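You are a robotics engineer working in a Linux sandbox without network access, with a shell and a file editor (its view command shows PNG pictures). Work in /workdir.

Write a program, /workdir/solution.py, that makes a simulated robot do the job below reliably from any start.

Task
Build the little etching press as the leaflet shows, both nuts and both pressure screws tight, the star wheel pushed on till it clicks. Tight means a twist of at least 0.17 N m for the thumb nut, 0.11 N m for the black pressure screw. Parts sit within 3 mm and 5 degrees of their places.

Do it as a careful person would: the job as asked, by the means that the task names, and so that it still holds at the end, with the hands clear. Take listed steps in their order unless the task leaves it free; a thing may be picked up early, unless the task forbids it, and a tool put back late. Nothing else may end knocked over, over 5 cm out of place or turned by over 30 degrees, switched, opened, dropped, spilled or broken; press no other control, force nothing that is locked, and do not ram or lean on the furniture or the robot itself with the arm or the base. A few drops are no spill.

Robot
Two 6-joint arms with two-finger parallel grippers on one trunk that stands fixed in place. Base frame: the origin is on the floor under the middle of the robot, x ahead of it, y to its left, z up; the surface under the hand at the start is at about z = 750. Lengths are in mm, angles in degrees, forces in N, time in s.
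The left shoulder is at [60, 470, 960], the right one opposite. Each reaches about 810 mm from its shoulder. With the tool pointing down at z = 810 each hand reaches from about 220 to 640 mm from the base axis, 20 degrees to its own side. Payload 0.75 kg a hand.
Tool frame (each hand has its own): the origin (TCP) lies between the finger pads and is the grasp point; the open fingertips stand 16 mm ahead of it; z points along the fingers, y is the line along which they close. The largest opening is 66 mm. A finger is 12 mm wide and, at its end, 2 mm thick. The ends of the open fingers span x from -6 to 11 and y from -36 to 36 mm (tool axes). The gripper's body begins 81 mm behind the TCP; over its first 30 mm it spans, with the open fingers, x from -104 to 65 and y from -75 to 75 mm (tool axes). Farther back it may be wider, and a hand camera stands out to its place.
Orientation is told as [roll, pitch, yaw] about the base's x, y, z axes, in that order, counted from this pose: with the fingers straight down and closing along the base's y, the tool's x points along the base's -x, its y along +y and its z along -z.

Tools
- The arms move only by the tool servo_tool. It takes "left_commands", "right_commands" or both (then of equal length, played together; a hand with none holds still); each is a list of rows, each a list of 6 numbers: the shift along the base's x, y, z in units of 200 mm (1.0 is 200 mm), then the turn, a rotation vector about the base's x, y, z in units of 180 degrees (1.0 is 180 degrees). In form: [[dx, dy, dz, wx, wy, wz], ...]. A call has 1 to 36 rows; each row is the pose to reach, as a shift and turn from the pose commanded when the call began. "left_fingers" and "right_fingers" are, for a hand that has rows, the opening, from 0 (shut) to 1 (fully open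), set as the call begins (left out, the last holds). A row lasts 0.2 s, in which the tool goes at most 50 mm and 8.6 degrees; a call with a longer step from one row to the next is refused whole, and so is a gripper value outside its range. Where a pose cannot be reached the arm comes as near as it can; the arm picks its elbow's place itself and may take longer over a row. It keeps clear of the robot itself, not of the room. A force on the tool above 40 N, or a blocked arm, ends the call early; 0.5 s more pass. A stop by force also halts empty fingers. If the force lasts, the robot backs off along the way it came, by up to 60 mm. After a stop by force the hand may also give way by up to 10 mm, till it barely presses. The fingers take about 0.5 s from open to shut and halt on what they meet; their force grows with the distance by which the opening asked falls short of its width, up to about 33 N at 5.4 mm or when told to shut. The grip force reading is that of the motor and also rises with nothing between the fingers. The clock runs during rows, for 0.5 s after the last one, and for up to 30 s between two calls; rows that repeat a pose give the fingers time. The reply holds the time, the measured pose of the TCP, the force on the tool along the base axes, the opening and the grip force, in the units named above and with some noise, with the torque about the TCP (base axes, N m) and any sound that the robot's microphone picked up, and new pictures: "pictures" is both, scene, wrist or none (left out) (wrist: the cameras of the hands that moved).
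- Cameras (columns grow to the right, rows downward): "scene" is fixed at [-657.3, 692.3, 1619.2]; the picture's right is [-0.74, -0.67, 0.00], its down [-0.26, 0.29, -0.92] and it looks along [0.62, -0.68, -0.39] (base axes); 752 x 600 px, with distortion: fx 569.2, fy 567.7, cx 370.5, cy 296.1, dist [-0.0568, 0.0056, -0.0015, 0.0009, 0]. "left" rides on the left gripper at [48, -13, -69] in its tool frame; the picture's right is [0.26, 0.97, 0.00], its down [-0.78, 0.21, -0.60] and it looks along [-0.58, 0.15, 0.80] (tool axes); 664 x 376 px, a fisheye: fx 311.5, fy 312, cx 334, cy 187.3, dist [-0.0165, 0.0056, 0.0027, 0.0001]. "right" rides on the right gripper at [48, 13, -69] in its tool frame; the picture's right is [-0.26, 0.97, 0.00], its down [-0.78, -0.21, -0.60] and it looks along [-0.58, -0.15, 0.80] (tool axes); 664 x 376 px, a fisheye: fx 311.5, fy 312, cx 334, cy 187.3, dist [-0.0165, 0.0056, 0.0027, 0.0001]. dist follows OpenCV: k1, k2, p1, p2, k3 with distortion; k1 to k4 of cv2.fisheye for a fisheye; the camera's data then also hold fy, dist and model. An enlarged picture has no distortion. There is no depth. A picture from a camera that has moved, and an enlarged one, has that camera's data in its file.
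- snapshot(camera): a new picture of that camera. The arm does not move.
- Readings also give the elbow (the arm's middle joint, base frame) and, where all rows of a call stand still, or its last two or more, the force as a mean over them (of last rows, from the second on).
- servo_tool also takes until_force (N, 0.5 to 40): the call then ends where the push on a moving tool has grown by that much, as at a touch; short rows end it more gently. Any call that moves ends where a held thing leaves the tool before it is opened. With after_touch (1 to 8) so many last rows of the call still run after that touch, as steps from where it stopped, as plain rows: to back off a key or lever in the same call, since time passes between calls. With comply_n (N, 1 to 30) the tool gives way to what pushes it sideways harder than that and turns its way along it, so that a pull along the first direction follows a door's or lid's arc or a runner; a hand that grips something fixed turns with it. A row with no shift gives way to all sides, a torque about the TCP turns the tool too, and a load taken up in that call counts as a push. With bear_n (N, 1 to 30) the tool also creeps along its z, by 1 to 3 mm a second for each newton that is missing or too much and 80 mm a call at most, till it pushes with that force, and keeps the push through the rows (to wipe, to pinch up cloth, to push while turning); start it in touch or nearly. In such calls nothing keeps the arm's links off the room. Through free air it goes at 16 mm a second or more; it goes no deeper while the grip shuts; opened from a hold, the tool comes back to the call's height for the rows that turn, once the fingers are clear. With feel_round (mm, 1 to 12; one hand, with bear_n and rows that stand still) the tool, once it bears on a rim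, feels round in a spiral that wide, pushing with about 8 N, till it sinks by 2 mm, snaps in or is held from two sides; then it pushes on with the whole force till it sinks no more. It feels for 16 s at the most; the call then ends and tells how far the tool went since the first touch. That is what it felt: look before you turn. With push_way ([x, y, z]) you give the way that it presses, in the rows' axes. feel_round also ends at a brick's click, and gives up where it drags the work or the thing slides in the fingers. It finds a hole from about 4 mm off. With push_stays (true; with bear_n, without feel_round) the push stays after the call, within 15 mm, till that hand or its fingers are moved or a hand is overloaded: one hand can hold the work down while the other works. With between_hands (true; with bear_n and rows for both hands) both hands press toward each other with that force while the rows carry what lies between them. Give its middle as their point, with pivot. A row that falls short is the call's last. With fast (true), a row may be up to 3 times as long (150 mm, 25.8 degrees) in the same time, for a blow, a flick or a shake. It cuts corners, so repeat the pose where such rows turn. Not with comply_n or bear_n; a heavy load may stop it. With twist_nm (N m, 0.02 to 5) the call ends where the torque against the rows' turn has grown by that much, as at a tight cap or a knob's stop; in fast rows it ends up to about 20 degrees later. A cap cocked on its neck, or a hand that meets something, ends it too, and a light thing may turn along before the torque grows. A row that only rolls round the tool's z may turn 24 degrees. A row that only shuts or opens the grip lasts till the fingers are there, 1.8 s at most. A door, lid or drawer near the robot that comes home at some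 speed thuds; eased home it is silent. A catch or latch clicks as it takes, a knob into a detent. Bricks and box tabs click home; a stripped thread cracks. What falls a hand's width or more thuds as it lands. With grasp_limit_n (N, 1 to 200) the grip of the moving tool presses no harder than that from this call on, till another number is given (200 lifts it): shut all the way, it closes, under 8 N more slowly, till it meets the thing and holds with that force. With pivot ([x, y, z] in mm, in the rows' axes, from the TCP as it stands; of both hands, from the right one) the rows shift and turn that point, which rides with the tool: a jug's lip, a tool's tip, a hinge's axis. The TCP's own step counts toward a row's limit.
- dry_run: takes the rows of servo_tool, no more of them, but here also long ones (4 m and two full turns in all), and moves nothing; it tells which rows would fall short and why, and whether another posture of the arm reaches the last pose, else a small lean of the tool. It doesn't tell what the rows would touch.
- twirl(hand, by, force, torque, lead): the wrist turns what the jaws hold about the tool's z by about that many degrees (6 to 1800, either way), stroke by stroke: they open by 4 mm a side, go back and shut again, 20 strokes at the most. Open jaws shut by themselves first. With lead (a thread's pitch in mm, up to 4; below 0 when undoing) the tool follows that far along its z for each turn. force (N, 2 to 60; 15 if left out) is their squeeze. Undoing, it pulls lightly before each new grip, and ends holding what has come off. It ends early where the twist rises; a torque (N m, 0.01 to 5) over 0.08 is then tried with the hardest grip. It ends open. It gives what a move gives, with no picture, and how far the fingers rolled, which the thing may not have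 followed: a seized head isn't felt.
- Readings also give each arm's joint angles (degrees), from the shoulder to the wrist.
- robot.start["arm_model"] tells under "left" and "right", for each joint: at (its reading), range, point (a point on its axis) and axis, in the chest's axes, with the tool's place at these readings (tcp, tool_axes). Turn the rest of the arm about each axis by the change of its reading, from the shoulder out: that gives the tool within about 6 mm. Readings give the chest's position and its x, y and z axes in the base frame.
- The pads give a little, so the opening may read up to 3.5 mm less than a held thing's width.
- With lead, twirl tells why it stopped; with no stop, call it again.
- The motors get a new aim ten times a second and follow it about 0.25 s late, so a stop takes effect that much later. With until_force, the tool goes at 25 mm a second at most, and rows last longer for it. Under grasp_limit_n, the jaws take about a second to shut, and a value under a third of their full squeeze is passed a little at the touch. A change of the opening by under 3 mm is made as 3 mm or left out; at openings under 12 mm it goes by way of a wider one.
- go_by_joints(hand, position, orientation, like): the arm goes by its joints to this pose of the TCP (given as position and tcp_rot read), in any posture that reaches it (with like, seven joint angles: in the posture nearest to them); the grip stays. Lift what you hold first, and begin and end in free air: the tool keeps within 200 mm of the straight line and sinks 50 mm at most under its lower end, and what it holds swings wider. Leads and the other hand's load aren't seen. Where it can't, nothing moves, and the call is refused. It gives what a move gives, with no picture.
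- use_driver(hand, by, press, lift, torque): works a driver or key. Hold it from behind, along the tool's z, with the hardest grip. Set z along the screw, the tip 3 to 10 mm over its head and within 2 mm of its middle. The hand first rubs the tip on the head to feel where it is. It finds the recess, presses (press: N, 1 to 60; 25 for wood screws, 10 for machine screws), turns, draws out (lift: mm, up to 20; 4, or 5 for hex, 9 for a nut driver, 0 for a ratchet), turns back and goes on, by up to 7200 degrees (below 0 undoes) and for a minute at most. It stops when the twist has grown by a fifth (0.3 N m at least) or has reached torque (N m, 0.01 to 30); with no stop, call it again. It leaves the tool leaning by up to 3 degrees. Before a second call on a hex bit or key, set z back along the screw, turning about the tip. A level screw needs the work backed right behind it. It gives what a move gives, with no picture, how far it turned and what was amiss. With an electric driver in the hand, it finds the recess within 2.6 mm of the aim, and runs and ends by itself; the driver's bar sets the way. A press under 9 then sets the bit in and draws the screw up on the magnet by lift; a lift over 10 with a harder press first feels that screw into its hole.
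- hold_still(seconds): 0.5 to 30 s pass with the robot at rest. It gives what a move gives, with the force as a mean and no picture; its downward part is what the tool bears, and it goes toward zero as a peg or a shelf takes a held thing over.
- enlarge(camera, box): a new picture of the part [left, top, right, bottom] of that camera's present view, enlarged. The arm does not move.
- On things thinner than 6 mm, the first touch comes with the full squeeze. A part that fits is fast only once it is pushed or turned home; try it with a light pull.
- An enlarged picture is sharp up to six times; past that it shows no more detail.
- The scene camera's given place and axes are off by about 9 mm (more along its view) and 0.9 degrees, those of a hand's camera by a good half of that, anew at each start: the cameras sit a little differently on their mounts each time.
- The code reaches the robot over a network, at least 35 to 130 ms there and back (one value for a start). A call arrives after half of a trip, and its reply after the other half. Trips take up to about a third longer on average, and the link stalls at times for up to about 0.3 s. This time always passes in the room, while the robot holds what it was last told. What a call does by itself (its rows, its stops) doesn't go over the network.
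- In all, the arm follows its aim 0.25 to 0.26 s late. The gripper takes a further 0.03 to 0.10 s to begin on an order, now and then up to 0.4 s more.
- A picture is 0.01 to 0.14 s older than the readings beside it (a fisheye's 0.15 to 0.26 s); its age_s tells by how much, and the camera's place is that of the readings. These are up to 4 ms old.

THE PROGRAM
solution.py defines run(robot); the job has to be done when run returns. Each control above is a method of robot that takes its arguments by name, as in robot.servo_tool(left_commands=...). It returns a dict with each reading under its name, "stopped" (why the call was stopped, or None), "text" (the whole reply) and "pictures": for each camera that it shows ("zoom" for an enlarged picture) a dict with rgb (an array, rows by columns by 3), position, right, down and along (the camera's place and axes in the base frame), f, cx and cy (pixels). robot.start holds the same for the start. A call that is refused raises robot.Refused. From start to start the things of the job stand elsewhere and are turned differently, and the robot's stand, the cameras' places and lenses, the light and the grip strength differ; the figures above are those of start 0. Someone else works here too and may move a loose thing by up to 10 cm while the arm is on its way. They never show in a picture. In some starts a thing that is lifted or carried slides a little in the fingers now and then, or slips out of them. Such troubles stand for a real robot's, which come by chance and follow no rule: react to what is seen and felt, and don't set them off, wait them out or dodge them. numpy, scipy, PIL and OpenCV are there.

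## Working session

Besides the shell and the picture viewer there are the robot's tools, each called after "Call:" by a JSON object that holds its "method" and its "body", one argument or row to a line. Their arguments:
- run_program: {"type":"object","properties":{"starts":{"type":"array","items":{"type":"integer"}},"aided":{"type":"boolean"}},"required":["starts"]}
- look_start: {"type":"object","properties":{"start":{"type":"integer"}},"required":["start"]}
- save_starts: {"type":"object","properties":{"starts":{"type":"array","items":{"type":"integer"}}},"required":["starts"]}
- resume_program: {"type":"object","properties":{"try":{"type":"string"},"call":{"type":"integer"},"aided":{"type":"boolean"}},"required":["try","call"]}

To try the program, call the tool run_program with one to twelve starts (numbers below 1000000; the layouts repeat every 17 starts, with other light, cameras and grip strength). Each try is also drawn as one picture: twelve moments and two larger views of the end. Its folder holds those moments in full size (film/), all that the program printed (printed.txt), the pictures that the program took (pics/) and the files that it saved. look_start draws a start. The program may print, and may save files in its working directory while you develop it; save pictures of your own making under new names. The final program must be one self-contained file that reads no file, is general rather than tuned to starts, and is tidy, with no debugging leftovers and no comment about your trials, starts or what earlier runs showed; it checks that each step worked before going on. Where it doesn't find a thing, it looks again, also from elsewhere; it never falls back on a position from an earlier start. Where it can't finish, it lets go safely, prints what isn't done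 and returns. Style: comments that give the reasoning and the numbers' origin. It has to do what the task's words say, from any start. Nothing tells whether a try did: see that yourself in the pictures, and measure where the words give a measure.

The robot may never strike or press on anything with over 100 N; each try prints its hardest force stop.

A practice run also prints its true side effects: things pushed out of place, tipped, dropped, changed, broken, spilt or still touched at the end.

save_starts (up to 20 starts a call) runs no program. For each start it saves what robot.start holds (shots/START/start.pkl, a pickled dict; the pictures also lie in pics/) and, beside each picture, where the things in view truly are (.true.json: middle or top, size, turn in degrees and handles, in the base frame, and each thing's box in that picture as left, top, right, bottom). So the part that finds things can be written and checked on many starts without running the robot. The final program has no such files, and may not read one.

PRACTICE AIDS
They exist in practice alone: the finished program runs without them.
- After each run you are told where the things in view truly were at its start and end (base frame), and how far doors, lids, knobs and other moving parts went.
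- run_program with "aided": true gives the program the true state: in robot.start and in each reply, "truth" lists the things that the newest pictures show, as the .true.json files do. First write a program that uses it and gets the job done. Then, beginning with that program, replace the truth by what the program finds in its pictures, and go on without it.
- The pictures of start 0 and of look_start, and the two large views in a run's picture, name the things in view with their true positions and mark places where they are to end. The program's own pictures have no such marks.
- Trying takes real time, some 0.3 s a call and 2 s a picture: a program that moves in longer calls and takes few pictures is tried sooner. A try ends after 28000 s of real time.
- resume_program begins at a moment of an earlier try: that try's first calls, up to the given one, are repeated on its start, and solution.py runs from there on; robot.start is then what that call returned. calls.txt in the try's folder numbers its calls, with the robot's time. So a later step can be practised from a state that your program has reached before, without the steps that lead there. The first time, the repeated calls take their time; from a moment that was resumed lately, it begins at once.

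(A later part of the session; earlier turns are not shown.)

```bash
cd /workdir; cat src/80_handling.py; cat src/70_plan.py
```

```text
# ---------------------------------------------------------------------------------------------
# Taking and putting.
# ---------------------------------------------------------------------------------------------
def misfit(kind, T, goal):
    """How far the part at T is from the goal, in mm and degrees, whichever way round it lies."""
    turned = length(as_step(inv(goal @ kind.alike) @ T)[:, 3:]).min()
    if kind.round:
        turned = angle((goal @ kind.alike)[:, :3, 2], T[:3, 2]).min()
    return length(at(T, kind.shape.middle) - at(goal, kind.shape.middle)), turned


def second_thought(kind, fit, picture, blockers):
    """Tries to better a fit in the two cases in which a wrong one scores well."""
    if kind is NUT and fit.score < .72:
        return tipped(kind.shape, fit, picture, blockers)
    if kind in (BED, FELT) and end_score(kind.shape, fit) < .3:
        return lengthwise(kind.shape, fit, picture, blockers)
    return fit


def locate(bench, arm, part, doubt):
    """Looks at a lying part from where the hand is, and corrects its pose. False if it is not there."""
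    kind = part.kind
    picture = arm.look(kind.shape, part.T)
    blockers = bench.blockers(part, picture.camera[:3, 3])
    doubts, starts = doubt * np.array([1, 1, 1, 1, 1, 1.5]), [(part.T, span) for span in (1, doubt, 2 * doubt)]
    if part.level:      # little of it shows, and a fit that is free to rise catches on the wrong edges
        part.T, doubts = levelled(part.T, part.level), [3, 10, .3, .1, .1, 2]
        starts = [(part.T @ pose(shift), 2) for shift in grid([-5, -2.5, 0, 2.5, 5], range(-12, 13, 4), [0])]
    fits = [Fit(kind.shape, T, picture, doubts, span, blockers, part.T) for T, span in starts]
    fits.append(polish(kind.shape, max(fits, key=lambda fit: fit.score), picture, doubts, blockers, part.T))
    if fits[-1].score < (.72 if kind in (SHORT, TALL) else .62) and doubt > 2 and not part.seated:
        again = bench.match(kind, part.middle(), picture, 15)
        fits += [again.fit] if again else []
    fit = max(fits, key=lambda fit: fit.score)
    if not part.level:
        fit = second_thought(kind, fit, picture, blockers)
        fits.append(fit)  # DEV
    note('  locate', kind.name, [round(float(f.score), 2) for f in fits[-5:]], fit.weakest, fit.count, 'moved', as_step(inv(part.T) @ fit.T), 'at', at(fit.T, kind.shape.middle), truth(arm, kind, fit.T))  # DEV
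    keep(picture, kind.shape, fit.T, 'locate', blockers, part.T)  # DEV
    if fit.score < kind.sure - .08 or fit.count < 30:
        return False
    part.T, part.fit = fit.T, fit
    return True


def unhidden(bench, part, eye):
    """The share of the part's edges that nothing hides from the eye."""
    P = at(part.T, part.kind.shape.sketch(at(inv(part.T), eye))[0])
    hidden = [shape.hides(at(inv(T), P), at(inv(T), eye)) for shape, T in bench.blockers(part, eye)]
    return 1 - np.any([np.zeros(len(P)), *hidden], 0).mean()


def view(bench, arm, part, tried=()):
    """Takes the hand to where it sees much of the part, away from the places already tried."""
    site = bench.site()
    q = views(bench.use(arm), site, part.middle(), np.array([110, 190]) + part.kind.shape.radius, 25)[:80]
    costs = [3 * any(length(eye - other) < 70 for other in tried) - 15 * unhidden(bench, part, eye)
             for eye in arm.camera(q)[:, :3, 3]]
    return travel_to_best(arm, site, q, np.array(costs))


def find_again(bench, arm, part):
    """Locates a part from where the hand is, or else from two places that show more of it."""
    tried = []
    while not locate(bench, arm, part, 4 if tried else 2):
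        tried.append(arm.camera()[:3, 3])
        if len(tried) > 2 or not view(bench, arm, part, tried):
            return False
    return True


def inspect(bench, arm):
    """Finds how the part sits in the hand. The pads centre it and square it; it may slide or swing between them."""
    part, shape = arm.held, arm.held.kind.shape
    if arm.width < part.width - 6:
        raise Trouble(f'the {part.kind.name} has left the hand')
    picture = arm.look(shape, arm.tool() @ part.grip)
    tool = arm.tool(picture.q)
    part.T = tool @ part.grip
    blockers, doubt, fits = bench.blockers(part, picture.camera[:3, 3]), [3, 1, 3, 2.5, 7, 2.5], []
    for slips in ([(0, 0, 0)], grid([-4, 0, 4], [-4, 0, 4], [-24, -12, 0, 12, 24])):
        for x, z, swing in slips:
            T = tool @ pose((x, 0, z + 10)) @ turn(Y, swing) @ pose(-10 * Z) @ part.grip
            fits += [Fit(shape, T, picture, doubt, span, blockers, part.T, tool) for span in (.7, 2.5)]
        fit = max(fits, key=lambda fit: fit.score)
        fit = second_thought(part.kind, polish(shape, fit, picture, doubt, blockers, fit.T, tool), picture, blockers)
        fits.append(fit)
        if fit.score > part.kind.sure + .08:
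            break
    note('  inspect', part.kind.name, len(fits), fit.score, fit.count, 'slid', as_step(inv(tool) @ fit.T @ inv(part.grip)), 'w', arm.width, 'at', at(fit.T, shape.middle), truth(arm, part.kind, fit.T))  # DEV
    keep(picture, shape, fit.T, 'inspect', blockers, part.T)  # DEV
    if fit.score < .4:
        raise Trouble(f'the {part.kind.name} cannot be made out in the hand')
    part.T, part.grip = fit.T, inv(tool) @ fit.T


def let_go(arm, width):
    """Opens a little and draws the hand back along its own axis, as far as the arm reaches."""
    arm.set_fingers(min(width + SPARE, OPEN))
    if arm.held:
        arm.held.grip = None
    arm.held, arm.load, arm.bias = None, 0., arm.bias * .5
    line = arm.tool() @ pose(-np.outer(np.arange(5, BACK + 1, 5), Z))
    q = arm.joints(line)
    line = line[np.cumprod(reachable(q, 4) & (abs(np.diff([arm.q, *q], axis=0)).max(1) < 30)) > 0]
    if len(line):
        arm.trace(line, rest=4, learn=0)


def shut_at(arm, T, width):
    """Brings the fingertips to within 2 mm of their place, if a few tries do, and shuts them on a thing."""
    for tries in range(8):
        arm.glide(T, 4, learn=.4 if tries < 2 else .2)
        miss = length(at(arm.tool(), FINGERTIP) - at(T, FINGERTIP))
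        note('  at', as_step(inv(T) @ arm.tool()))  # DEV
        if miss < 2 + .3 * tries:
            break
    if miss > 4.5:
        let_go(arm, arm.opening - SPARE)
        raise Trouble('the fingers do not get to their place')
    arm.set_fingers(0)
    arm.opening = width
    note('  shut', arm.width, width, arm.reply[arm.name + '_grasp_force'], as_step(inv(T) @ arm.tool()))  # DEV
    if not -5 < arm.width - width < 2.5:
        let_go(arm, max(width, arm.width))
        raise Trouble('the fingers have not shut squarely on the part')


def grasp(bench, arm, part, grip, width):
    """Comes to the part along the tool's axis, looking twice on the way, and shuts the fingers on it."""
    kind, site, planned = part.kind, bench.site(), part.T
    bench.use(arm).set_fingers(min(width + SPARE, OPEN), grasp_limit_n=kind.squeeze)

    def short_of(back):
        return part.T @ grip @ pose(-back * Z)

    for back in (2 * BACK, BACK):
        line = arm.joints(np.array([short_of(b) for b in (BACK, back)]))
        if reachable(line).all() and np.ptp(line, axis=0).max() < 70 and site.clears(arm, line, False).all() \
                and travel(arm, site, line[-1], [arm.joints(short_of(0))]):
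            break
    else:
        raise Trouble(f'there is no way to the {kind.name}')
    for back, doubt in ((20, 4), (7, 1.5)):
        if not locate(bench, arm, part, doubt):
            if not find_again(bench, arm, part):
                bench.lose(part)
            raise Trouble(f'the {kind.name} is not where it was')
        if length(as_step(inv(planned @ grip) @ part.T @ grip)) > 14:
            raise Trouble(f'the {kind.name} lies otherwise than was planned for')
        arm.glide(short_of(back), 8, rest=4)
        note('  near', back, as_step(inv(short_of(back)) @ arm.tool()))  # DEV
    shut_at(arm, short_of(0), width)
    if part.untouched and kind.raised:
        bench.fixtures.append((kind.stand, part.T))
    slid = as_step(inv(arm.tool()) @ part.T @ grip) * [1, 0, 1, 0, 1, 0]      # the pads take out the rest
    part.grip, part.width, part.untouched, arm.held = step(slid) @ inv(grip), width, False, part


def take(bench, arm, part, grip, width):
    grasp(bench, arm, part, grip, width)
    arm.load, part.seated, part.level = part.kind.weight, False, None
    for rise in (min(part.entry + 14, 30), part.entry - 16):     # the first is too short to lift the frame with it
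        if rise > 0:
            lifted = pose(rise * Z) @ arm.tool()
            arm.glide(lifted, rest=4)
            note('  lifted', rise, (lifted - arm.tool())[:3, 3])  # DEV
            if (lifted - arm.tool())[2, 3] > 17:
                arm.load = 0.
                arm.glide(arm.tool(), learn=0)
                let_go(arm, width)
                raise Trouble(f'the {part.kind.name} is stuck')
    inspect(bench, arm)


def line_up(bench, arm, plan):
    """Brings the held part before its place. Gives the places, the part's goal and its entry there."""
    part = arm.held
    for _ in range(4):
        places, i, tool = plan.putting(arm)
        bench.trying = arm, tool
        goal = tool @ part.grip
        if not travel(arm, plan.site, arm.joints(pose(places.out[i]) @ tool)):
            raise Trouble(f'there is no way to bring the {part.kind.name}')
        inspect(bench, arm)
        if places.home is not None:
            before = bench.frame
            if not bench.track_frame(arm):
                continue
            places, goal = places.on(bench.frame @ inv(before)), bench.frame @ inv(before) @ goal
        if length(as_step(inv(tool) @ goal @ inv(part.grip))) < 4:
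            return places, goal, length(places.out[i]) - 14
    raise Trouble(f'the {part.kind.name} keeps sliding in the fingers')


def gap(arm, goal, way):
    """How far the held part still has to go along the way."""
    middle = arm.held.kind.shape.middle
    return (at(arm.tool() @ arm.held.grip, middle) - at(goal, middle)) @ way


def feel_round(arm, goal, out, way):
    """With the part resting on a rim, aims it `out` mm from its goal and winds it round that line, by
    up to 2.5 mm and 1.2 degrees. The soft joints make the push a few newtons."""
    phase = np.linspace(0, 1, 32)
    size, u = np.minimum(1, np.minimum(1.5 * phase, 8 * (1 - phase))), unit(np.cross(way, Y))
    shifts = 2.5 * size[:, None] * at(turn(way, 1080 * phase), u)
    places = pose(goal[:3, 3] + out * way + shifts) @ turn(way, 1.2 * size * np.sin(47 * phase)) @ pose(R=goal[:3, :3])
    arm.trace(places @ inv(arm.held.grip), learn=0)


def bring(arm, goal, out, way, learn=0., **options):
    """Moves the held part to `out` mm from its goal."""
    arm.glide(pose(out * way) @ goal @ inv(arm.held.grip), 5, learn=learn, **options)
    note('    in', out, at(arm.tool() @ arm.held.grip, arm.held.kind.shape.middle) - at(goal, arm.held.kind.shape.middle) - out * way, as_step(arm.tool() @ arm.held.grip @ inv(goal))[3:], np.array(arm.reply[arm.name + '_wrist_force']))  # DEV


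def astray(arm, goal, way):
    """By how many mm and degrees the held part is off the line to its goal."""
    T, middle = arm.tool() @ arm.held.grip, arm.held.kind.shape.middle
    return length(np.cross(at(T, middle) - at(goal, middle), way)), length(as_step(inv(goal) @ T)[3:])


def come_near(arm, goal, entry, way):
    """The joints' play leaves each move a little off, so the part nears the mouth in short moves that
    take out what the last one missed."""
    for n, out in enumerate((9, 6, 3.5, 3.5, 3.5, 3.5, 3.5)):
        bring(arm, goal, entry + out, way, .5 if n < 3 else .3)
        if n > 1 and np.less(astray(arm, goal, way), (1.3 + .15 * n, 1.2)).all():
            return
    if not np.less(astray(arm, goal, way), (3, 2)).all():
        raise Trouble(f'the {arm.held.kind.name} cannot be lined up')


def settle(arm, goal):
    """For a part that nothing guides: each move misses by a millimetre or two, so it moves till one does not."""
    for within in np.linspace(.7, 1.4, 14):
        miss = as_step(inv(goal) @ arm.tool() @ arm.held.grip)
        if length(miss[:2]) < within and abs(miss[5]) < within + .2:
            break
        bring(arm, goal, 0, Z, .25)


def insert(arm, goal, entry, way, leeway):
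    """Moves the held part along the way, to within leeway of its goal."""
    come_near(arm, goal, entry, way)
    for out in [*np.arange(entry - 7, 4, -22), .3]:
        bring(arm, goal, out, way, .3 * (1 < out < entry - 20))
        for lead in (1, 3):
            if gap(arm, goal, way) > out + min(leeway, 2.5):
                bring(arm, goal, out - lead, way)
        for _ in range(2):
            if gap(arm, goal, way) > out + leeway:
                feel_round(arm, goal, gap(arm, goal, way) - 6, way)
                note('    felt round', gap(arm, goal, way))  # DEV
                bring(arm, goal, out - 1, way)
        if gap(arm, goal, way) > out + leeway:
            raise Trouble(f'the {arm.held.kind.name} does not go in')


def sits(bench, part, home, within):
    """Whether the part is within so many mm and degrees of its home in the frame. Nothing can sit lower
    than its seat, so up to 2 mm of that count as the picture's error."""
    goal = bench.frame @ home
    low = np.clip((at(goal, part.kind.shape.middle) - part.middle())[2], 0, 2)
    note('  seated', *misfit(part.kind, pose(low * Z) @ part.T, goal))  # DEV
    return np.less(misfit(part.kind, pose(low * Z) @ part.T, goal), within).all()


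def put(bench, arm, places, goal, entry):
    """Puts the held part down there. True if that is its seat and it is seen to sit there."""
    part = arm.held
    leeway = 7 if places.home is None else min(4, entry - 2)
    try:
        insert(arm, goal, entry, places.way, leeway)
        inspect(bench, arm)
        if gap(arm, goal, places.way) > leeway + 1.5:
            raise Trouble(f'the {part.kind.name} has slid in the fingers instead of going in')
        if part.kind is FELT:
            settle(arm, goal)
    except Trouble:
        bring(arm, goal, entry + 14, places.way, rest=4)
        raise
    let_go(arm, part.width)
    part.T, part.entry = goal, entry
    if places.home is not None:
        alike, home = places.home @ part.kind.alike, inv(bench.frame) @ places.home
        part.T, part.seated = alike[length(as_step(inv(alike) @ goal)[:, 3:]).argmin()], True
        part.entry += goal[2, 3] - part.T[2, 3]
        bench.track_frame(arm)
    if not find_again(bench, arm, part):
        part.seated = False
        bench.lose(part)
        raise Trouble(f'the {part.kind.name} is not where it was put')
    if part.seated and not sits(bench, part, home, places.within):     # a second look, from elsewhere
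        part.seated = view(bench, arm, part, [arm.camera()[:3, 3]]) and bench.track_frame(arm) \
            and locate(bench, arm, part, 2) and sits(bench, part, home, places.within)
    return part.seated


def recover(bench):
    """After trouble: notes what has left a hand."""
    for arm in bench.arms:
        if arm.held:
            arm.call('hold_still', seconds=.5)
            if arm.width < arm.held.width - 6:
                arm.held.T = arm.tool() @ arm.held.grip
                bench.lose(arm.held)
                bench.tumbled.add(arm.held.kind)
                arm.held, arm.load = None, 0.
                arm.set_fingers(20)
    if bench.trying:
        bench.failures.append(bench.trying)
    bench.trying = None


def install(bench, kind, seats, shelves=(), finish=put, part=None, tries=20):
    """Gets a part of that kind into one of the seats, by as many moves and tries as it takes. Once it
    has begun with a part it keeps to that one, which may be in the seat's way. Without seats, the given
    part is only put aside."""
    for _ in range(tries):
        if not seats and part not in bench.parts:
            break
        try:
            arm = next((arm for arm in bench.arms if arm.held), None)
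            keep_to = part in bench.parts and not (seats and part.untouched)
            parts = [arm.held] if arm else [part] if keep_to else bench.loose(kind)
            plans = [Plan(bench, part, seats, shelves) for part in parts]
            plan, part = plans[0], parts[0]
            if not arm:
                (cost, arm, grip, width), plan = min(((p.taking(), p) for p in plans), key=lambda pair: pair[0][0])
                part = plan.part
                if not np.isfinite(cost):
                    bench.lose(part)
                    raise Trouble(f'no grip gets the {kind.name} to its seat')
                bench.trying = arm, part.T @ grip
                note('take', arm.name, kind.name, 'lean', angle((part.T @ grip)[:3, 2], -Z), 't', arm.reply['t'])  # DEV
                take(bench, arm, part, grip, width)
            places, goal, entry = line_up(bench, arm, plan)
            if (put if places.home is None else finish)(bench, arm, places, goal, entry) or not seats:
                return part
        except Trouble as trouble:
            note('TROUBLE', trouble)  # DEV
            recover(bench)
    raise Trouble(f'the {kind.name} is not in place')


# ---------------------------------------------------------------------------------------------
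# Choosing arm and grip. Where no single grip serves both to take a part and to seat it, the part
# is put down on the way, turned over or nearer to the other arm, and taken anew.
# ---------------------------------------------------------------------------------------------
BACK = 30.      # the open hand comes and goes along its own axis from this far
SPARE = 10.     # and opens this much wider than the part
LEG = 5.        # the cost of one more putting down and taking up, in the units of strain()


class Places:
    """Poses at which a part may be taken or let go, with a cost for each. It comes and goes along
    `way`, and is free of everything `entry` mm out. For a seat, `home` is where it is to end, `within`
    so many mm and degrees; it may take a `push` (N) to get there."""

    def __init__(self, poses, entry=12., costs=0., way=Z, home=None, within=(2.6, 4), push=0):
        self.poses, self.way, self.home, self.within, self.push = np.reshape(poses, (-1, 4, 4)), way, home, within, push
        self.out = np.outer(np.broadcast_to(entry, len(self.poses)) + 14, way)
        self.costs = np.broadcast_to(costs, len(self.poses))

    def on(self, T):
        """These seats, with the frame at T."""
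        return Places(T @ self.poses, length(self.out) - 14, self.costs, T[:3, :3] @ self.way, T @ self.home,
                      self.within, self.push)


def rate(bench, arm, site, alike, places, grips, widths, graze=0):
    """By place and grip (a tool pose in the part's axes): the cost, and the tool's pose. As a last
    resort the hand may use up `graze` mm of its margins."""
    tools = places.poses[:, None, None] @ alike @ grips[:, None]
    lean, tilt = angle(tools[..., :3, 2], -Z), abs(angle(tools[..., :3, 1], Z) - 90)
    cost = (lean / 60) ** 2 + (tilt / (25 if places.home is None else 45)) ** 2 + places.costs[:, None, None]
    cost += np.maximum(0, -tools[..., 2, 0]) ** 2       # a camera under the hand sees little of the place
    index = np.argwhere((lean < 88) & (tilt < 58))
    i, j, k = index.T
    T, sums = tools[i, j, k], cost[i, j, k]
    q = arm.joints(T)
    sums += strain(q)
    if places.push:     # the posture that gives way least can push hardest
        sums += .35 * length((forward(q + arm.yielding(q, -places.push * places.way)) - forward(q))[:, :3, 3])
    for out, back in ((1, 0), (.5, 0), (0, BACK)):
        ok = np.isfinite(sums)
        other = arm.joints(pose(out * places.out[i[ok]]) @ T[ok] @ pose(-back * Z))
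        sums[ok] += np.where(abs(other - q[ok]).max(-1) < 70, .3 * strain(other), np.inf)
    for width in np.unique(widths):
        for back, spare in ((0, SPARE), (0, 0), (8, SPARE), (18, SPARE), (BACK, SPARE)):
            ok = np.isfinite(sums) & (widths[j] == width)
            room = site.room(arm, T[ok] @ pose(-back * Z), min(width + spare, OPEN), least=-graze)
            sums[ok] += np.where(room > -graze, .3 * (room < 1.5) + 20 * (room <= 0), np.inf)
    for culprit, failed in bench.failures:
        if culprit is arm:
            apart = length(T[:, :3, 3] - failed[:3, 3]) / 40 + length(T[:, :3, :3] - failed[:3, :3]).sum(-1)
            sums += 4 * np.exp(-apart ** 2)
    cost[:] = np.inf
    cost[i, j, k] = sums
    i, j = np.indices(cost.shape[:2])
    return cost.min(2), tools[i, j, cost.argmin(2)]


def free_poses(site, kind, middle):
    """Poses in which the part could be put down on the board: for each way of lying some roomy spots,
    those near the middle between the arms first."""
    to_things = cv2.distanceTransform((site.heights <= BOARD_TOP).astype(np.uint8), cv2.DIST_L2, 3)
    to_edge = cv2.distanceTransform((site.heights > TABLE_TOP).astype(np.uint8), cv2.DIST_L2, 3)
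    gaps = np.minimum(np.minimum(to_things, 3 * to_edge - 10), 45)
    spots, poses = np.array(grid(range(*BOARD[:2], 10), range(*BOARD[2:], 10), [BOARD_TOP])), []
    for T in kind.lying(30 if kind.shape.radius < 50 else 15, steady=True):
        outline = at(T, kind.shape.sketch(at(inv(T), 500 * Z))[0])[:, :2]
        P = spots[:, None, :2] + np.vstack([outline, outline[::2] / 2]) - site.CORNER
        room = gaps[tuple(P.astype(int).T)].min(0)
        merit = np.where(room > 9, room - length(spots - middle) / 12, -np.inf)
        for _ in range(9):
            if np.isfinite(merit.max()):
                poses.append(pose(spots[merit.argmax()]) @ T)
                merit[length(spots - poses[-1][:3, 3]) < 70] = -np.inf
    return poses


class Plan:
    """The cheapest way for a part to one of the seats, with at most two stops; without seats, to any stop."""

    def __init__(self, bench, part, seats, shelves=()):
        self.bench, self.part, self.site = bench, part, bench.site(part)
        self.seats, self.shelves, self.stops = seats, shelves, None
        if seats:
            self.finish = np.vstack([self.table(seat.on(bench.frame)) for seat in seats]).min(0)
        else:
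            self.add_stops()

    def table(self, places, graze=0):
        """The costs by place, arm and grip."""
        kind = self.part.kind
        return np.stack([rate(self.bench, arm, self.site, kind.alike, places, kind.grips, kind.widths, graze)[0] + kind.risks
                         for arm in self.bench.arms], 1)

    def add_stops(self):
        """Works out what the rest of the way costs from each stop, and by each arm and grip."""
        kind = self.part.kind
        middle = sum(arm.told_foot[:3, 3] for arm in self.bench.arms) / 2 * [0, 1, 0] - 100 * X
        poses = free_poses(self.site, kind, middle)
        rolls = [kind.round * (abs(T[2, 2]) < .5) * ((5 if kind.raised else 1.5) + 2 * near_edge(T[:3, 3], 50)) for T in poses]
        rolls += [0] * len(self.shelves)
        poses, rest = np.array([*poses, *self.shelves]), np.array(rolls)
        tables = np.vstack([self.table(Places(some)) for some in np.array_split(poses, len(poses) // 40 + 1)])
        if not self.seats:
            self.finish = (tables + rest[:, None, None]).min(0)
        self.onward = self.finish
        for _ in range(2 if self.seats else 0):
            rest = LEG + np.array(rolls) + (tables + self.onward).min((1, 2))
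            self.onward = np.minimum(self.finish, (tables + rest[:, None, None]).min(0))
        self.stops = Places(poses, costs=np.minimum(rest, 99))      # a useless stop still frees the hand

    def taking(self):
        """The cost, the arm to take the part with, the tool's pose in the part's axes, the width there."""
        kind, here = self.part.kind, Places(self.part.T, self.part.entry)
        graze = 3 * (kind in self.bench.tumbled)
        first = self.table(here, graze)[0]
        costs = first + self.finish
        if self.seats and not costs.min() < first.min() + self.finish.min() + LEG:
            self.add_stops()
            costs = first + self.onward
        note('plan', kind.name, self.part.middle(), 'take', first.min(1), 'finish', self.finish.min(1), 'direct', (first + self.finish).min(1), 'best', costs.min(1))  # DEV
        i, j = np.unravel_index(costs.argmin(), costs.shape)
        arm = self.bench.arms[i]
        tool = rate(self.bench, arm, self.site, kind.alike, here, kind.grips[[j]], kind.widths[[j]], graze)[1][0, 0]
        return costs.min(), arm, inv(self.part.T) @ tool, kind.widths[j]

    def putting(self, arm):
        """Where to put the part, as it really sits in the hand: the places, which of them, the tool's pose."""
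        part = self.part

        def best(places):
            costs, tools = rate(self.bench, arm, self.site, part.kind.alike, places, inv(part.grip)[None], np.r_[part.width])
            return costs.min(), places, costs.argmin(), tools[costs.argmin(), 0]

        self.site = self.bench.site(part)
        options = [best(seat.on(self.bench.frame)) for seat in self.seats]
        if self.stops is None and all(option[0] >= self.finish.min() + 2 * LEG for option in options):
            self.add_stops()
        for fall in (0, 3, 7, 12) if self.stops else ():       # a part that has swung may have to fall the last bit
            if not fall or all(np.isinf(option[0]) for option in options):
                options.append(best(Places(pose(fall * Z) @ self.stops.poses, costs=self.stops.costs)))
        cost, places, i, tool = min(options, key=lambda option: option[0])
        note('put', [round(float(o[0]), 1) for o in options], places.home is not None, places.poses[i][:3, 3], 'lean', angle(tool[:3, 2], -Z))  # DEV
        if not np.isfinite(cost):
            raise Trouble(f'there is no place for the {part.kind.name} as it is held')
        return places, i, tool
```

```bash
cd /workdir; cat src/60_search.py; cat src/40_arm.py
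```

```text
# ---------------------------------------------------------------------------------------------
# Finding the loose parts and keeping track of them.
# ---------------------------------------------------------------------------------------------
class Part:
    def __init__(self, kind, T, fit=None):
        self.kind, self.T, self.fit = kind, T, fit
        self.grip = self.width = None       # while it is held: its pose in the tool's axes, its width there
        self.untouched, self.seated, self.clicked = True, False, False
        self.entry = 12.                    # how far it has to be lifted to be free
        self.level = None                   # the height of the bed or felt, once it is seen to lie in the press

    def middle(self):
        return at(self.T, self.kind.shape.middle)

    def covers(self, P, grow=3):
        return self.kind.shape.holds(at(inv(self.T), np.atleast_2d(P)), grow)

    def meets(self, other):
        inner = at(other.T, .8 * other.kind.shape.corners + .2 * other.kind.shape.middle)
        return self.covers(inner, 0).mean() > .1 or self.covers(other.middle(), 0)[0]


def convincing(kind, fit, picture):
    """Whether the fit is the part. Glare can hide its colour, so a very clear outline does without."""
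    uv = picture.pixels(at(fit.T, kind.tinted))
    uv = uv[picture.shows(uv)]
    tinted = len(uv) and picture.sample(picture.colour(kind.colour), uv).mean() > .5
    return fit.score > (kind.sure if tinted else max(kind.sure, .72)) and fit.weakest > .28


def in_view(shape, T, picture, blockers=()):
    """The share of the shape's edges that the picture shows."""
    P = at(T, shape.sketch(at(inv(T), picture.camera[:3, 3]))[0])
    seen = picture.shows(picture.pixels(P))
    for other, place in blockers:
        seen &= ~other.hides(at(inv(place), P), at(inv(place), picture.camera[:3, 3]))
    return seen.mean()


def on_table(P):
    """Where a part could lie: the table ends 35 mm before the board, and the leaflet stands behind it."""
    x, y = P[..., 0], abs(P[..., 1])
    return (x > BOARD[0] - 35) & (x < np.where(y > 215, 320, 143)) & (y < REACH - 40)


def guesses(kind, spot, picture, within, tumbled=False):
    """The likeliest poses of such a part near the spot, with their scores, best first. One that has
    tumbled may be propped up on anything."""
    flat = kind.lying(7.5 if kind.shape.radius > 40 and not tumbled else 15)
    around = np.array(grid([-1, 1], [-1, 1], [0]))
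    levels = ground(spot + around * min(kind.shape.radius + 4, 45))
    poses = [pose(z * Z) @ flat for z in {*levels, *(levels + kind.raised * (levels == BOARD_TOP))}]
    if np.ptp(levels) and not kind.raised:      # it may lean on the board's edge, one end on the table
        leaning = turn(np.cross(levels @ around, Z), np.degrees(np.arctan(np.c_[[2.5, 4.5, 6.5]] / kind.shape.radius * 1.4)))
        poses += list(pose((TABLE_TOP + 5) * Z) @ leaning @ flat)
    for heading in range(0, 360, 45) if tumbled else ():
        tilted = np.vstack(turn(at(turn(Z, heading), X), np.c_[[13, 27]]) @ flat)
        lift = ground(spot) - at(tilted, kind.shape.corners)[..., 2].min(1)
        poses.append(pose(np.outer(lift, Z) - at(tilted, kind.shape.middle) * [1, 1, 0]) @ tilted)
    return slide(kind.shape, pose(spot * [1, 1, 0]) @ np.vstack(poses), picture, within)


def fit_lying(kind, T, picture, span, blockers=(), thorough=False, tumbled=False):
    """Fits a part that lies on something. Near the board's edge it may be well tilted."""
    at_edge = np.ptp(ground(at(T, kind.shape.corners * 1.2))) > 0 and not kind.raised
    rise, tilt = (6, 10) if tumbled else (3, 8) if at_edge else (1, 4) if kind is SCREW else (1, 1)
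    doubt = [10, 10, rise, tilt, tilt, 10]
    fit = Fit(kind.shape, T, picture, doubt, span, blockers)
    return polish(kind.shape, fit, picture, doubt, blockers, T) if thorough and fit.score > .4 else fit


def big_roller(fit, picture, blockers):
    """Which big roller a fit of the lower one shows. The two differ only in 21 mm of shaft, so that is
    looked for at each end: it scores over 0.45 where it is, else about 0.05. None if an end is hidden."""
    ends = [Fit(UPPER.shape, fit.T @ R, picture, [.5] * 6, 1, blockers) for R in (SAME, UPSIDE_DOWN)]
    longer = max(ends, key=lambda end: end.beyond(-Z, 49, 30))
    if longer.beyond(-Z, 49, 30) > .3:
        return Part(UPPER, longer.T, longer)
    return Part(LOWER, fit.T, fit) if all((end.points[:, 2] < -49).sum() > 30 for end in ends) else None


def seeds(picture, kinds, tumbled):
    """Spots worth a closer look, each with the kinds that could lie there."""
    eye, found = picture.camera[:3, 3], []
    for colour in {kind.colour for kind in kinds} - {'pale'} | ({'black'} if STAR in kinds else set()):
        mask = cv2.morphologyEx(picture.colour(colour).astype(np.uint8), cv2.MORPH_CLOSE, np.ones((3, 3)))
        _, _, stats, centres = cv2.connectedComponentsWithStats(cv2.morphologyEx(mask, cv2.MORPH_OPEN, np.ones((4, 4))))
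        spots = picture.on_plane(centres[1:], 5)
        for spot, area in zip(spots, stats[1:, 4] * (length(spots - eye) / picture.f[0]) ** 2):
            rivals = [k for k in KINDS if ('black' if k is STAR else k.colour) == colour      # the star by its hub
                      and 60 < area < 3 * k.shape.radius ** 2 + 300 and (k is not BUSH or ground(spot) == BOARD_TOP)]
            if set(rivals) & set(kinds) and on_table(spot) and length(spot - eye) < 450:
                if any(k in tumbled or guesses(k, spot, picture, 16 + k.shape.radius / 4)[0][0] > .3 for k in rivals):
                    found.append((spot, rivals))
    # Steel and felt have no colour to go by, so their outlines are tried all over the picture.
    pale = [k for k in KINDS if k.colour == 'pale']
    cells = np.array(grid(range(-220, 320, 60), range(-660, 680, 60), [10.]))
    cells = cells[picture.shows(picture.pixels(cells), 20) & (length(cells - eye) < 430) & on_table(cells)]
    for kind in [k for k in pale if k in kinds]:
        hits = [slide(kind.shape, pose(cell * [1, 1, 0]) @ kind.lying(7.5), picture, 36) for cell in cells]
        for _, poses in sorted(hits, key=lambda hit: -hit[0][0])[:kind.count + 2]:
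            tilt = 10 if kind in tumbled else 1
            fit = Fit(kind.shape, poses[0], picture, [10, 10, 6, tilt, tilt, 10], 7)
            if fit.score > kind.sure - .1 * (kind in tumbled) and on_table(at(fit.T, .8 * kind.shape.corners)).all():
                found.append((at(fit.T, kind.shape.middle), pale))
    return sorted(found, key=lambda seed: length(seed[0] - eye))


class Bench:
    """The two arms, and all that is known to stand before them."""

    def __init__(self, robot):
        self.arms = [Arm(robot, 'left'), Arm(robot, 'right')]
        self.parts, self.frame = [], SAME
        self.fixtures = [(LEAFLET, SAME), (walls(REACH), SAME)]
        self.failures = []      # (arm, tool pose) of tries that went wrong, so that the next try differs
        self.trying, self.lost_at = None, np.zeros(3)
        self.tumbled = set()    # kinds of which one has fallen

    def solids(self, without=None):
        return [(FRAME, self.frame)] + [(p.kind.shape, p.T) for p in self.parts if p is not without and p.grip is None]

    def site(self, without=None, also=()):
        stands = [(p.kind.stand, p.T) for p in self.parts if p.kind.raised and p.untouched]
        return Site([*self.solids(without), *self.fixtures, *stands, *also])

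    def blockers(self, part, eye):
        """The solids that may hide some of the part from the eye."""
        shape = part.kind.shape
        sight = between(part.middle(), eye, 15)
        return [(other, T) for other, T in self.solids(part) + [(SLAB, SAME)] * bool(ground(part.middle()) < BOARD_TOP)
                if length(sight - at(T, other.middle)).min() < other.radius + shape.radius]

    def of(self, kind):
        """The known parts of that kind, the surest first."""
        return sorted((p for p in self.parts if p.kind is kind), key=lambda p: -p.fit.score - p.seated)

    def missing(self):
        return [k for k in KINDS if len(self.of(k)) < k.count]

    def use(self, arm):
        """Takes the other arm out of this one's way."""
        for other in self.arms:
            if other is not arm:
                park(other, self.site())
        return arm

    def get_bearings(self):
        """Until the frame is found, the hands stay over anything that could stand on the table, and
        hardly farther out than the shoulders."""
        unknown = Site([(Shape([box(-499, 399, -849, 849, 0, 140)], pitch=900), SAME), (walls(520), SAME)])
        left, right = self.arms
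        park(left, unknown)
        for arm in (right, left):
            find_frame(arm, unknown)
            calibrate(arm, self.site())
            park(arm, self.site())
        a, b = (at(arm.told_foot, arm.errors[:3]) for arm in self.arms)
        base = pose((a + b) / 2) @ turn(Z, np.degrees(np.arctan2(b[0] - a[0], a[1] - b[1]))) \
            @ pose(-(left.shoulder + right.shoulder)[:3, 3] / 2)
        self.fixtures.append((PLATFORM, base))
        note('base', as_step(base))  # DEV

    def move_frame(self, T):
        T = levelled(T, 0)
        for part in self.parts:
            if part.seated:
                part.T = T @ inv(self.frame) @ part.T
        self.frame = T

    def track_frame(self, arm, insist=False):
        """The frame stands loose, and a few newtons make it creep. This looks where it is now, if it is
        in view; where it is not as expected, from farther off. True if the hand has stayed where it was."""
        shape = CAPPED if any(p.seated and p.kind is CROSSHEAD for p in self.parts) else FRAME
        for tries in range(4):
            picture = arm.zoom(at(self.frame, FRAME.middle), 180) if tries else arm.snapshot()
            built = [(p.kind.shape, p.T) for p in self.parts if p.seated and p.kind is not CROSSHEAD]
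            if arm.held:
                built.append((arm.held.kind.shape, arm.tool(picture.q) @ arm.held.grip))
            starts = [(self.frame, span) for span in (1.5, 5)]
            if tries:
                starts += [(T, 5) for T in slide(shape, self.frame @ turn(Z, np.arange(-30, 31, 3)), picture, 110)[1][:6]]
            fits = [Fit(shape, T, picture, [span, span, .3, .1, .1, span], span, built) for T, span in starts]
            fit = max(fits, key=lambda fit: fit.score)
            note('  track', [round(float(f.score), 2) for f in fits], fit.count, as_step(fit.T), truth(arm, Kind('frame', 1, FRAME, '', [], [], []), fit.T))  # DEV
            keep(picture, shape, fit.T, 'track', built, self.frame)  # DEV
            if fit.score > .5 and fit.count > 150:
                self.move_frame(fit.T)
                return tries == 0
            if fits[0].count < 250 and not (insist or tries):
                return True
            site = self.site()
            q = views(arm, site, at(self.frame, FRAME.middle), (280, 380), 40, 1000)
            travel_to_best(arm, site, q, 3 * (effort(q, arm.q) < 1))
        raise Trouble('the press frame cannot be made out')

    def match(self, kind, spot, picture, within):
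        """The part of that kind that the picture shows near the spot, if it does."""
        model, tumbled = LOWER if kind is UPPER else kind, kind in self.tumbled
        scores, poses = guesses(model, spot, picture, within, tumbled)
        frame, starts = [(FRAME, self.frame)] if length(spot) < 260 else [], []
        for T in poses[scores > .28]:       # the best few for each side that may be up
            if len(starts) < 12 and sum(T[2, :3] @ other[2, :3] > .99 for other in starts) < (4 if len(starts) < 6 else 2):
                starts.append(T)
        fits = sorted((fit_lying(model, T, picture, 4, frame, False, tumbled) for T in starts), key=lambda fit: -fit.evidence)
        for fit in fits[:1] + [fit for fit in fits if fit.T[2, :3] @ fits[0].T[2, :3] < .8][:1]:
            fits.append(fit_lying(model, fit.T, picture, 1, frame, True, tumbled))
        if kind in (BED, FELT) and fits:
            fits.append(lengthwise(kind.shape, max(fits, key=lambda fit: fit.evidence), picture, frame))
        fits = [fit for fit in fits if convincing(model, fit, picture) and in_view(model.shape, fit.T, picture, frame) > .8
                and (fit.score > .64 or not tumbled)]
        best = max(fits, key=lambda fit: fit.evidence, default=None)
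        part = best and (big_roller(best, picture, frame) if model is LOWER else Part(kind, best.T, best))
        return part if part and part.kind is kind else None

    def adopt(self, part, picture):
        """Notes the part, unless something known explains that place in the picture as well."""
        known = [p for p in self.parts if p.grip is None and (p.meets(part) or part.meets(p))]
        if any(p.seated or fit_lying(p.kind, p.T, picture, 3).evidence > .97 * part.fit.evidence for p in known):
            return
        note('  adopt', part.kind.name, part.middle(), part.fit.score, int(part.fit.evidence), [p.kind.name for p in known])  # DEV
        self.parts = [p for p in self.parts if p not in known] + [part]

    def identify(self, arm, spot, rivals):
        """Has a closer look at the spot and notes the parts that explain it best."""
        picture = arm.zoom(spot, max(k.shape.radius for k in rivals) + 22)
        found = [self.match(kind, spot, picture, 16 + kind.shape.radius / 4) for kind in rivals]
        note('identify', spot, [(k.name[:5], p and (round(float(p.fit.score), 2), int(p.fit.evidence))) for k, p in zip(rivals, found)])  # DEV
        for part in sorted(filter(None, found), key=lambda p: -p.fit.evidence):
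            self.adopt(part, picture)

    def scan(self, arm, picture, kinds):
        """Looks through a picture for parts of these kinds that are not yet known."""
        done = []
        for spot, rivals in seeds(picture, kinds, self.tumbled):
            sight = between(spot - 15 * unit(picture.camera[:3, 3] - spot), spot + 45 * unit(picture.camera[:3, 3] - spot), 3)
            known = [p for p in self.parts if p.grip is None and p.covers(sight).any()
                     and (p.seated or p.fit.score > .58 and len(self.of(p.kind)) <= p.kind.count)]
            if not (any(p.kind in rivals or p.kind.shape.radius > 40 for p in known) or FRAME.holds(at(inv(self.frame), sight), 2).any()
                    or any(length(spot - s) < 15 and r == rivals for s, r in done)):
                done.append((spot, rivals))
                self.identify(arm, spot, rivals)

    def look_over(self, arm, spot, kinds):
        """Searches the table round the spot from high enough to pass over anything unknown."""
        site = self.site()
        q = views(self.use(arm), site, spot, (260, 320), 45, 2000)
        q = q[at(arm.tool(q), np.vstack([arm.skin, FINGERTIP]))[..., 2].min(1) > 140]
        if travel_to_best(arm, site, q, angle(arm.camera(q)[:, :3, 2], -Z) / 8):
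            self.scan(arm, arm.snapshot(), kinds)
< truncated lines 253-272 >
...r), near, wanted())

    def lose(self, part):
        if not part.seated and part in self.parts:
            self.parts.remove(part)
            self.lost_at = part.middle()

    def loose(self, kind):
        """The parts of that kind that are yet to be built in, the surest ones if too many were seen.
        It searches for them first if need be."""
        for _ in range(3):
            self.search(lambda: [kind] if kind in self.missing() else [], self.lost_at)
            if kind in self.missing():
                self.tumbled.add(kind)
        parts = [p for p in self.of(kind)[:kind.count] if not p.seated]
        if not parts:
            raise Hopeless(f'the {kind.name} is nowhere to be seen')
        return parts


# ---------------------------------------------------------------------------------------------
# One arm. Joint angles q: shoulder azimuth, upper arm from the upright, elbow bend, forearm roll,
# wrist bend, tool roll. Link lengths and ranges follow from robot.start["arm_model"].
# ---------------------------------------------------------------------------------------------
UPPER_ARM, FOREARM, TOOL = 305.94, 300., 199.7
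OPEN = 66.
DOWN = turn(Y, 180)                 # the tool at roll, pitch and yaw 0
# Some degrees inside the joints' ranges, and off the straight wrist and the stretched elbow, where the
# readings go astray.
LOWEST = np.array([-120, -45, 17, -160, 12, -168])
HIGHEST = np.array([120, 79, 152, 160, 120, 168])
# Friction holds each joint this far short of its aim, and it gives way this far per N m (measured
# by pressing on the board).
PLAY = np.array([.29, .6, .36, .1, .1, .2])
GIVE = np.array([.7, .23, .24, 1.05, .55, 0])
# How far the arm may differ from what the motors tell: its foot (6), each joint's zero (6) and the
# camera's mount (6). The foot's values also take up the first, rough sight of the frame.
ARM_DOUBT = np.array([40, 40, 20, 1, 1, 8, .01, 1.2, 1.2, 5, 4, 4, 5, 5, 12, .6, .6, .6])


def links(q):
    """The poses of the six links, counted from the shoulder."""
    T, poses = SAME, []
    for j, (axis, reach) in enumerate(((Z, 0), (Y, 0), (Y, UPPER_ARM), (Z, FOREARM), (Y, 0), (Z, 0))):
        T = T @ pose(reach * Z) @ turn(axis, q[..., j])
        poses.append(T)
    return poses


def forward(q):
    return links(q)[-1] @ pose(TOOL * Z)


def inverse(T):
    """Joint angles with the elbow up; where T is too far, the elbow comes out straight."""
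    wrist = T[..., :3, 3] - TOOL * T[..., :3, 2]
    far = length(wrist)
    bend = np.arccos(np.clip((far ** 2 - UPPER_ARM ** 2 - FOREARM ** 2) / (2 * UPPER_ARM * FOREARM), -1, 1))
    lean = np.arccos(wrist[..., 2] / far) - np.arctan2(FOREARM * np.sin(bend), UPPER_ARM + FOREARM * np.cos(bend))
    q = np.degrees([np.arctan2(wrist[..., 1], wrist[..., 0]), lean, bend])
    M = turn(Y, -q[1] - q[2]) @ turn(Z, -q[0]) @ T
    rest = [np.arctan2(M[..., 1, 2], M[..., 0, 2]), np.arccos(np.clip(M[..., 2, 2], -1, 1)),
            np.arctan2(M[..., 2, 1], -M[..., 2, 0])]
    return np.stack([*q, *np.degrees(rest)], -1)


def give(q, loads):
    """Degrees by which each joint gives way to loads: (link, mm along its z, force in the shoulder's axes)."""
    L, torque = links(q), np.zeros(np.shape(q))
    for j, axis in enumerate((2, 1, 1, 2, 1, 2)):
        for link, out, force in loads:
            if link >= j:
                lever = at(L[link], out * Z) - L[j][..., :3, 3]
                torque[..., j] += (np.cross(lever / 1000, force) * L[j][..., :3, axis]).sum(-1)
    return GIVE * torque


def sag(q):
    """How far the links' weights (N, fitted to the arm's droop) draw each joint."""
    return give(q, [(1, .7 * UPPER_ARM, -5.8 * Z), (2, .35 * FOREARM, -2.9 * Z), (3, -.15 * FOREARM, -2.9 * Z),
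                    (5, 92, -4.9 * Z)])


def reachable(q, slack=0):
    return ((q > LOWEST - slack) & (q < HIGHEST + slack)).all(-1)


def paced(postures, pace):
    """Rows along a chain of postures, at pace mm or 8 degrees a row, easing in and out."""
    dense = np.vstack([postures[0], *(between(a, b, 1.5)[1:] for a, b in zip(postures, postures[1:]))])
    d = as_step(inv(forward(dense[:-1])) @ forward(dense[1:]))
    time = np.r_[0, np.cumsum(np.maximum(length(d[:, :3]) / pace, length(d[:, 3:]) / 8) + 1e-9)]
    n = int(time[-1] + 2.2)
    speeds = np.minimum(1, np.minimum(np.arange(n) + 1, np.arange(n, 0, -1) - .5) / 2)
    ticks = np.cumsum(speeds) / speeds.sum() * time[-1]
    return np.stack([np.interp(ticks, time, column) for column in dense.T], 1)


class Trouble(Exception):
    """A step did not go as planned."""


class Hopeless(Exception):
    """No further try would help."""


class Arm:
    """Turns true tool poses into commands and readings into true poses.

    The motors' readings are off by several degrees, but in a steady way: a fixed error of the arm's
    foot, of each joint's zero and of the camera's mount. These are solved from sights of the frame."""

    def __init__(self, robot, name):
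        self.robot, self.name, self.heard = robot, name, ''
        start = robot.start
        self.shoulder = pose(np.add(start['arm_model'][name]['point'][1], np.round(start['chest position'])))
        self.read(start)
        self.lens = Picture(start['pictures'][name])
        self.told_mount = inv(self.told) @ self.lens.told
        self.skin = hand_skin(self.told_mount[:3, 3])
        self.told_foot = pose((-500, 0, -760)) @ self.shoulder      # a guess until the frame is found
        self.sights = []
        self.errors, self.doubt = np.zeros(18), np.diag(ARM_DOUBT ** 2)
        self.aim, self.anchored = self.told, False      # the commanded pose, and whether it is sure
        self.bias, self.side = np.zeros(6), np.zeros(6)
        self.opening, self.held, self.load, self.cast = OPEN, None, 0., np.ones(3)

    def read(self, reply):
        self.reply = reply
        rot = Rotation.from_euler('xyz', reply[self.name + '_tcp_rot'], degrees=True).as_matrix()
        self.told = pose(reply[self.name + '_position'], rot) @ DOWN
        self.q = inverse(inv(self.shoulder) @ self.told)
        self.width = reply[self.name + '_grip_width']
        self.heard += str(reply.get('heard') or '')

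    def call(self, control, **arguments):
        try:
            self.read(getattr(self.robot, control)(**arguments))
        except self.robot.Refused as refusal:
            raise Trouble(f'the {self.name} arm refused: {refusal}')

    # ----- true poses
    def tool(self, q=None, errors=None):
        e = self.errors if errors is None else errors
        return self.told_foot @ step(e[..., :6]) @ forward((self.q if q is None else q) + e[..., 6:12])

    def mount(self, errors=None):
        return self.told_mount @ step((self.errors if errors is None else errors)[..., 12:])

    def camera(self, q=None, errors=None):
        return self.tool(q, errors) @ self.mount(errors)

    def joints(self, T):
        q = inverse(inv(self.told_foot @ step(self.errors[:6])) @ T)
        return np.where(q[..., 2:3] > 1, q - self.errors[6:12], 0)      # 0 is never reachable

    def camera_slopes(self, q):
        """How the frame's pose in the camera's axes changes with each error, for a stack of postures."""
        nudged = self.camera(q[:, None], self.errors + .01 * np.eye(18))
        return np.swapaxes(as_step(nudged @ inv(self.camera(q))[:, None]), 1, 2) / .01

    def calibrate(self, picture, fit):
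        """Takes one more sight of the frame into the estimate of the arm's errors."""
        floor = np.diag(np.square([.1, .1, .1, .03, .03, .03]))        # the readings' rounding
        self.sights.append((picture.q, inv(fit.T) @ picture.camera, np.linalg.inv(np.linalg.inv(fit.weight) + floor)))
        q, cameras, weights = map(np.array, zip(*self.sights))
        prior = np.diag(ARM_DOUBT ** -2.)
        for round_ in range(8):
            miss, J = as_step(cameras @ inv(self.camera(q))), self.camera_slopes(q)
            odd = np.einsum('ni,nij,nj->n', miss, weights, miss) * (round_ > 2)
            W = weights / (1 + odd / 30)[:, None, None]                # a false sight counts little
            self.doubt = np.linalg.inv(prior + np.einsum('nia,nij,njb->ab', J, W, J))
            self.errors = self.errors + self.doubt @ (np.einsum('nia,nij,nj->a', J, W, miss) - prior @ self.errors)

    # ----- pictures
    def picture(self, data, mask_fingers=True):
        picture = Picture(data)
        picture.q = inverse(inv(self.shoulder) @ picture.told @ inv(self.told_mount))
        picture.camera, picture.cast = self.camera(picture.q), self.cast
        if mask_fingers:
            mask = np.zeros(picture.rgb.shape[:2], np.uint8)
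            for piece in finger_pieces(self.width):
                P = at(inv(self.mount()), skin([piece], 8))
                uv = picture.project(P[P[:, 2] > 5])
                cv2.fillConvexPoly(mask, cv2.convexHull(np.clip(uv, -9000, 9000).astype(np.int32)), 1)
            rim = 2 * int(picture.f[0] / 110) + 1       # about 0.7 mm more at the fingertips
            picture.fingers = cv2.dilate(mask, np.ones((rim, rim))) > 0
        return picture

    def snapshot(self):
        return self.picture(self.robot.snapshot(camera=self.name)['pictures'][self.name])

    def zoom(self, middle, radius, mask_fingers=True):
        """An enlarged picture of the ball round that point."""
        P = at(inv(self.camera()), middle)
        half = np.clip(self.lens.f[0] * radius / length(P), 32, self.lens.size[1] / 2 - 1)
        uv = np.clip(self.lens.project(P), half, self.lens.size - half)
        reply = self.robot.enlarge(camera=self.name, box=[int(v) for v in (*(uv - half), *(uv + half))])
        return self.picture(reply['pictures']['zoom'], mask_fingers)

    def look(self, shape, T):
        """The sharpest picture that holds all of the shape."""
        middle = at(T, shape.middle)
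        if shape.radius + 8 > .5 * length(middle - self.camera()[:3, 3]):
            return self.snapshot()
        return self.zoom(middle, shape.radius + 14)

    # ----- moving
    def yielding(self, q, push):
        """Degrees by which the joints give way when the finger pads push with that force."""
        return give(q, [(5, TOOL + 10, push @ (self.told_foot @ step(self.errors[:6]))[:3, :3])])

    def holding_up(self, q):
        """The joints' aims that hold them at q, against their own weight and the load."""
        return q - sag(q) + self.yielding(q, self.load * Z)

    def anchor(self):
        """Rows count from the commanded pose, which no reply tells; this makes it known. Free air only."""
        T = self.shoulder @ forward(self.holding_up(self.q))
        rot = Rotation.from_matrix((T @ DOWN)[:3, :3]).as_euler('xyz', degrees=True)
        try:
            self.call('go_by_joints', hand=self.name, position=T[:3, 3].tolist(), orientation=rot.tolist())
        except Trouble:
            return
        self.aim, self.anchored = T, True
        self.bias, self.side = np.zeros(6), np.zeros(6)

    def forget_aim(self):
        """At a stop the commanded pose becomes the measured one, and the arm then sags under it."""
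        self.aim, self.anchored = self.shoulder @ forward(self.holding_up(self.q)), False
        self.bias, self.side = np.zeros(6), np.zeros(6)

    def adrift(self):
        """Whether the commanded pose is in doubt. The controller may also shift it without a word, as
        after a grip under load; the joints then rest farther from their aims than their play explains."""
        apart = abs(inverse(inv(self.shoulder) @ self.aim) - self.holding_up(self.q))
        return not self.anchored or (apart > PLAY + .8).any()

    def aims(self, path, push=None):
        """The commands that take the joints along the path: each leads its joint by the play. For a push
        (a force at the finger pads) it leads further by what the joint gives way under it: an aim
        simply set beyond the work would press mostly sideways, as the arm is far stiffer along its reach."""
        here, side, sides = self.q, self.side, []
        for q in path:
            moves = abs(q - here) > .04
            here, side = np.where(moves, q, here), np.where(moves, np.sign(q - here), side)
            sides.append(side)
        lead = PLAY * np.array(sides)
        if push is not None:
            lead += self.yielding(path, push)
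        return self.shoulder @ forward(self.holding_up(path) + self.bias + lead), side

    def rows(self, aims):
        turns = as_step(aims @ inv(self.aim))[:, 3:]
        for before, w in zip(turns, turns[1:]):     # past half a turn, count on instead of jumping back
            w -= 360 * unit(w) * (length(w - before) > 180)
        return np.c_[(aims[:, :3, 3] - self.aim[:3, 3]) / 200, turns / 180].round(6).tolist()

    def send(self, aims, **options):
        self.call('servo_tool', **{self.name + '_commands': self.rows(aims)}, **options)
        self.aim = aims[-1]
        if self.reply['stopped']:
            self.forget_aim()
            raise Trouble(f"the {self.name} arm was stopped: {self.reply['stopped']}")

    def follow(self, path, rest=3, learn=.5, push=None, **options):
        """Goes along a path of joint angles, one row each, and rests for some rows: the soft joints
        take a second to come to a stand. In free air, the share `learn` of what they then miss is
        added to their aims from there on."""
        aims, self.side = self.aims(np.array([*path] + [path[-1]] * rest), push)
        rows = []
        for a, b in zip([self.aim, *aims], aims):       # taking up the play can make a row too long
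            d = as_step(inv(a) @ b)
            n = int(max(length(d[:3]) / 49, length(d[3:]) / 8.5)) + 1
            rows += [a @ step(d * k / n) for k in range(1, n + 1)]
        while rows:
            n = np.argmax(np.r_[length(np.array(self.rows(np.array(rows[:36])))[:, 3:]) > .9, True])
            self.send(np.array(rows[:n]), **options)
            rows = rows[n:]
        self.bias = self.bias + learn * np.clip(path[-1] - self.q, -1.5, 1.5)

    def trace(self, tools, rest=3, learn=.5, **options):
        """Goes through these tool poses, one row each."""
        path = self.joints(tools)
        if not reachable(path, 4).all() or abs(np.diff([self.q, *path], axis=0)).max() > 45:
            raise Trouble(f'the {self.name} arm cannot reach that far')
        self.follow(path, rest, learn, **options)

    def glide(self, T, pace=6., rest=3, learn=.5, **options):
        """A slow move in a straight line, at pace mm a row."""
        here = self.tool()
        d = as_step(inv(here) @ T)
        n = int(max(length(d[:3]) / pace, length(d[3:]) / 4)) + 1
        self.trace(here @ step(np.outer(np.arange(1, n + 1) / n, d)), rest, learn, **options)

    def set_fingers(self, opening, **options):
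        self.opening = opening
        self.send(self.aim[None], **{self.name + '_fingers': float(np.clip(opening / OPEN, 0, 1))}, **options)
```

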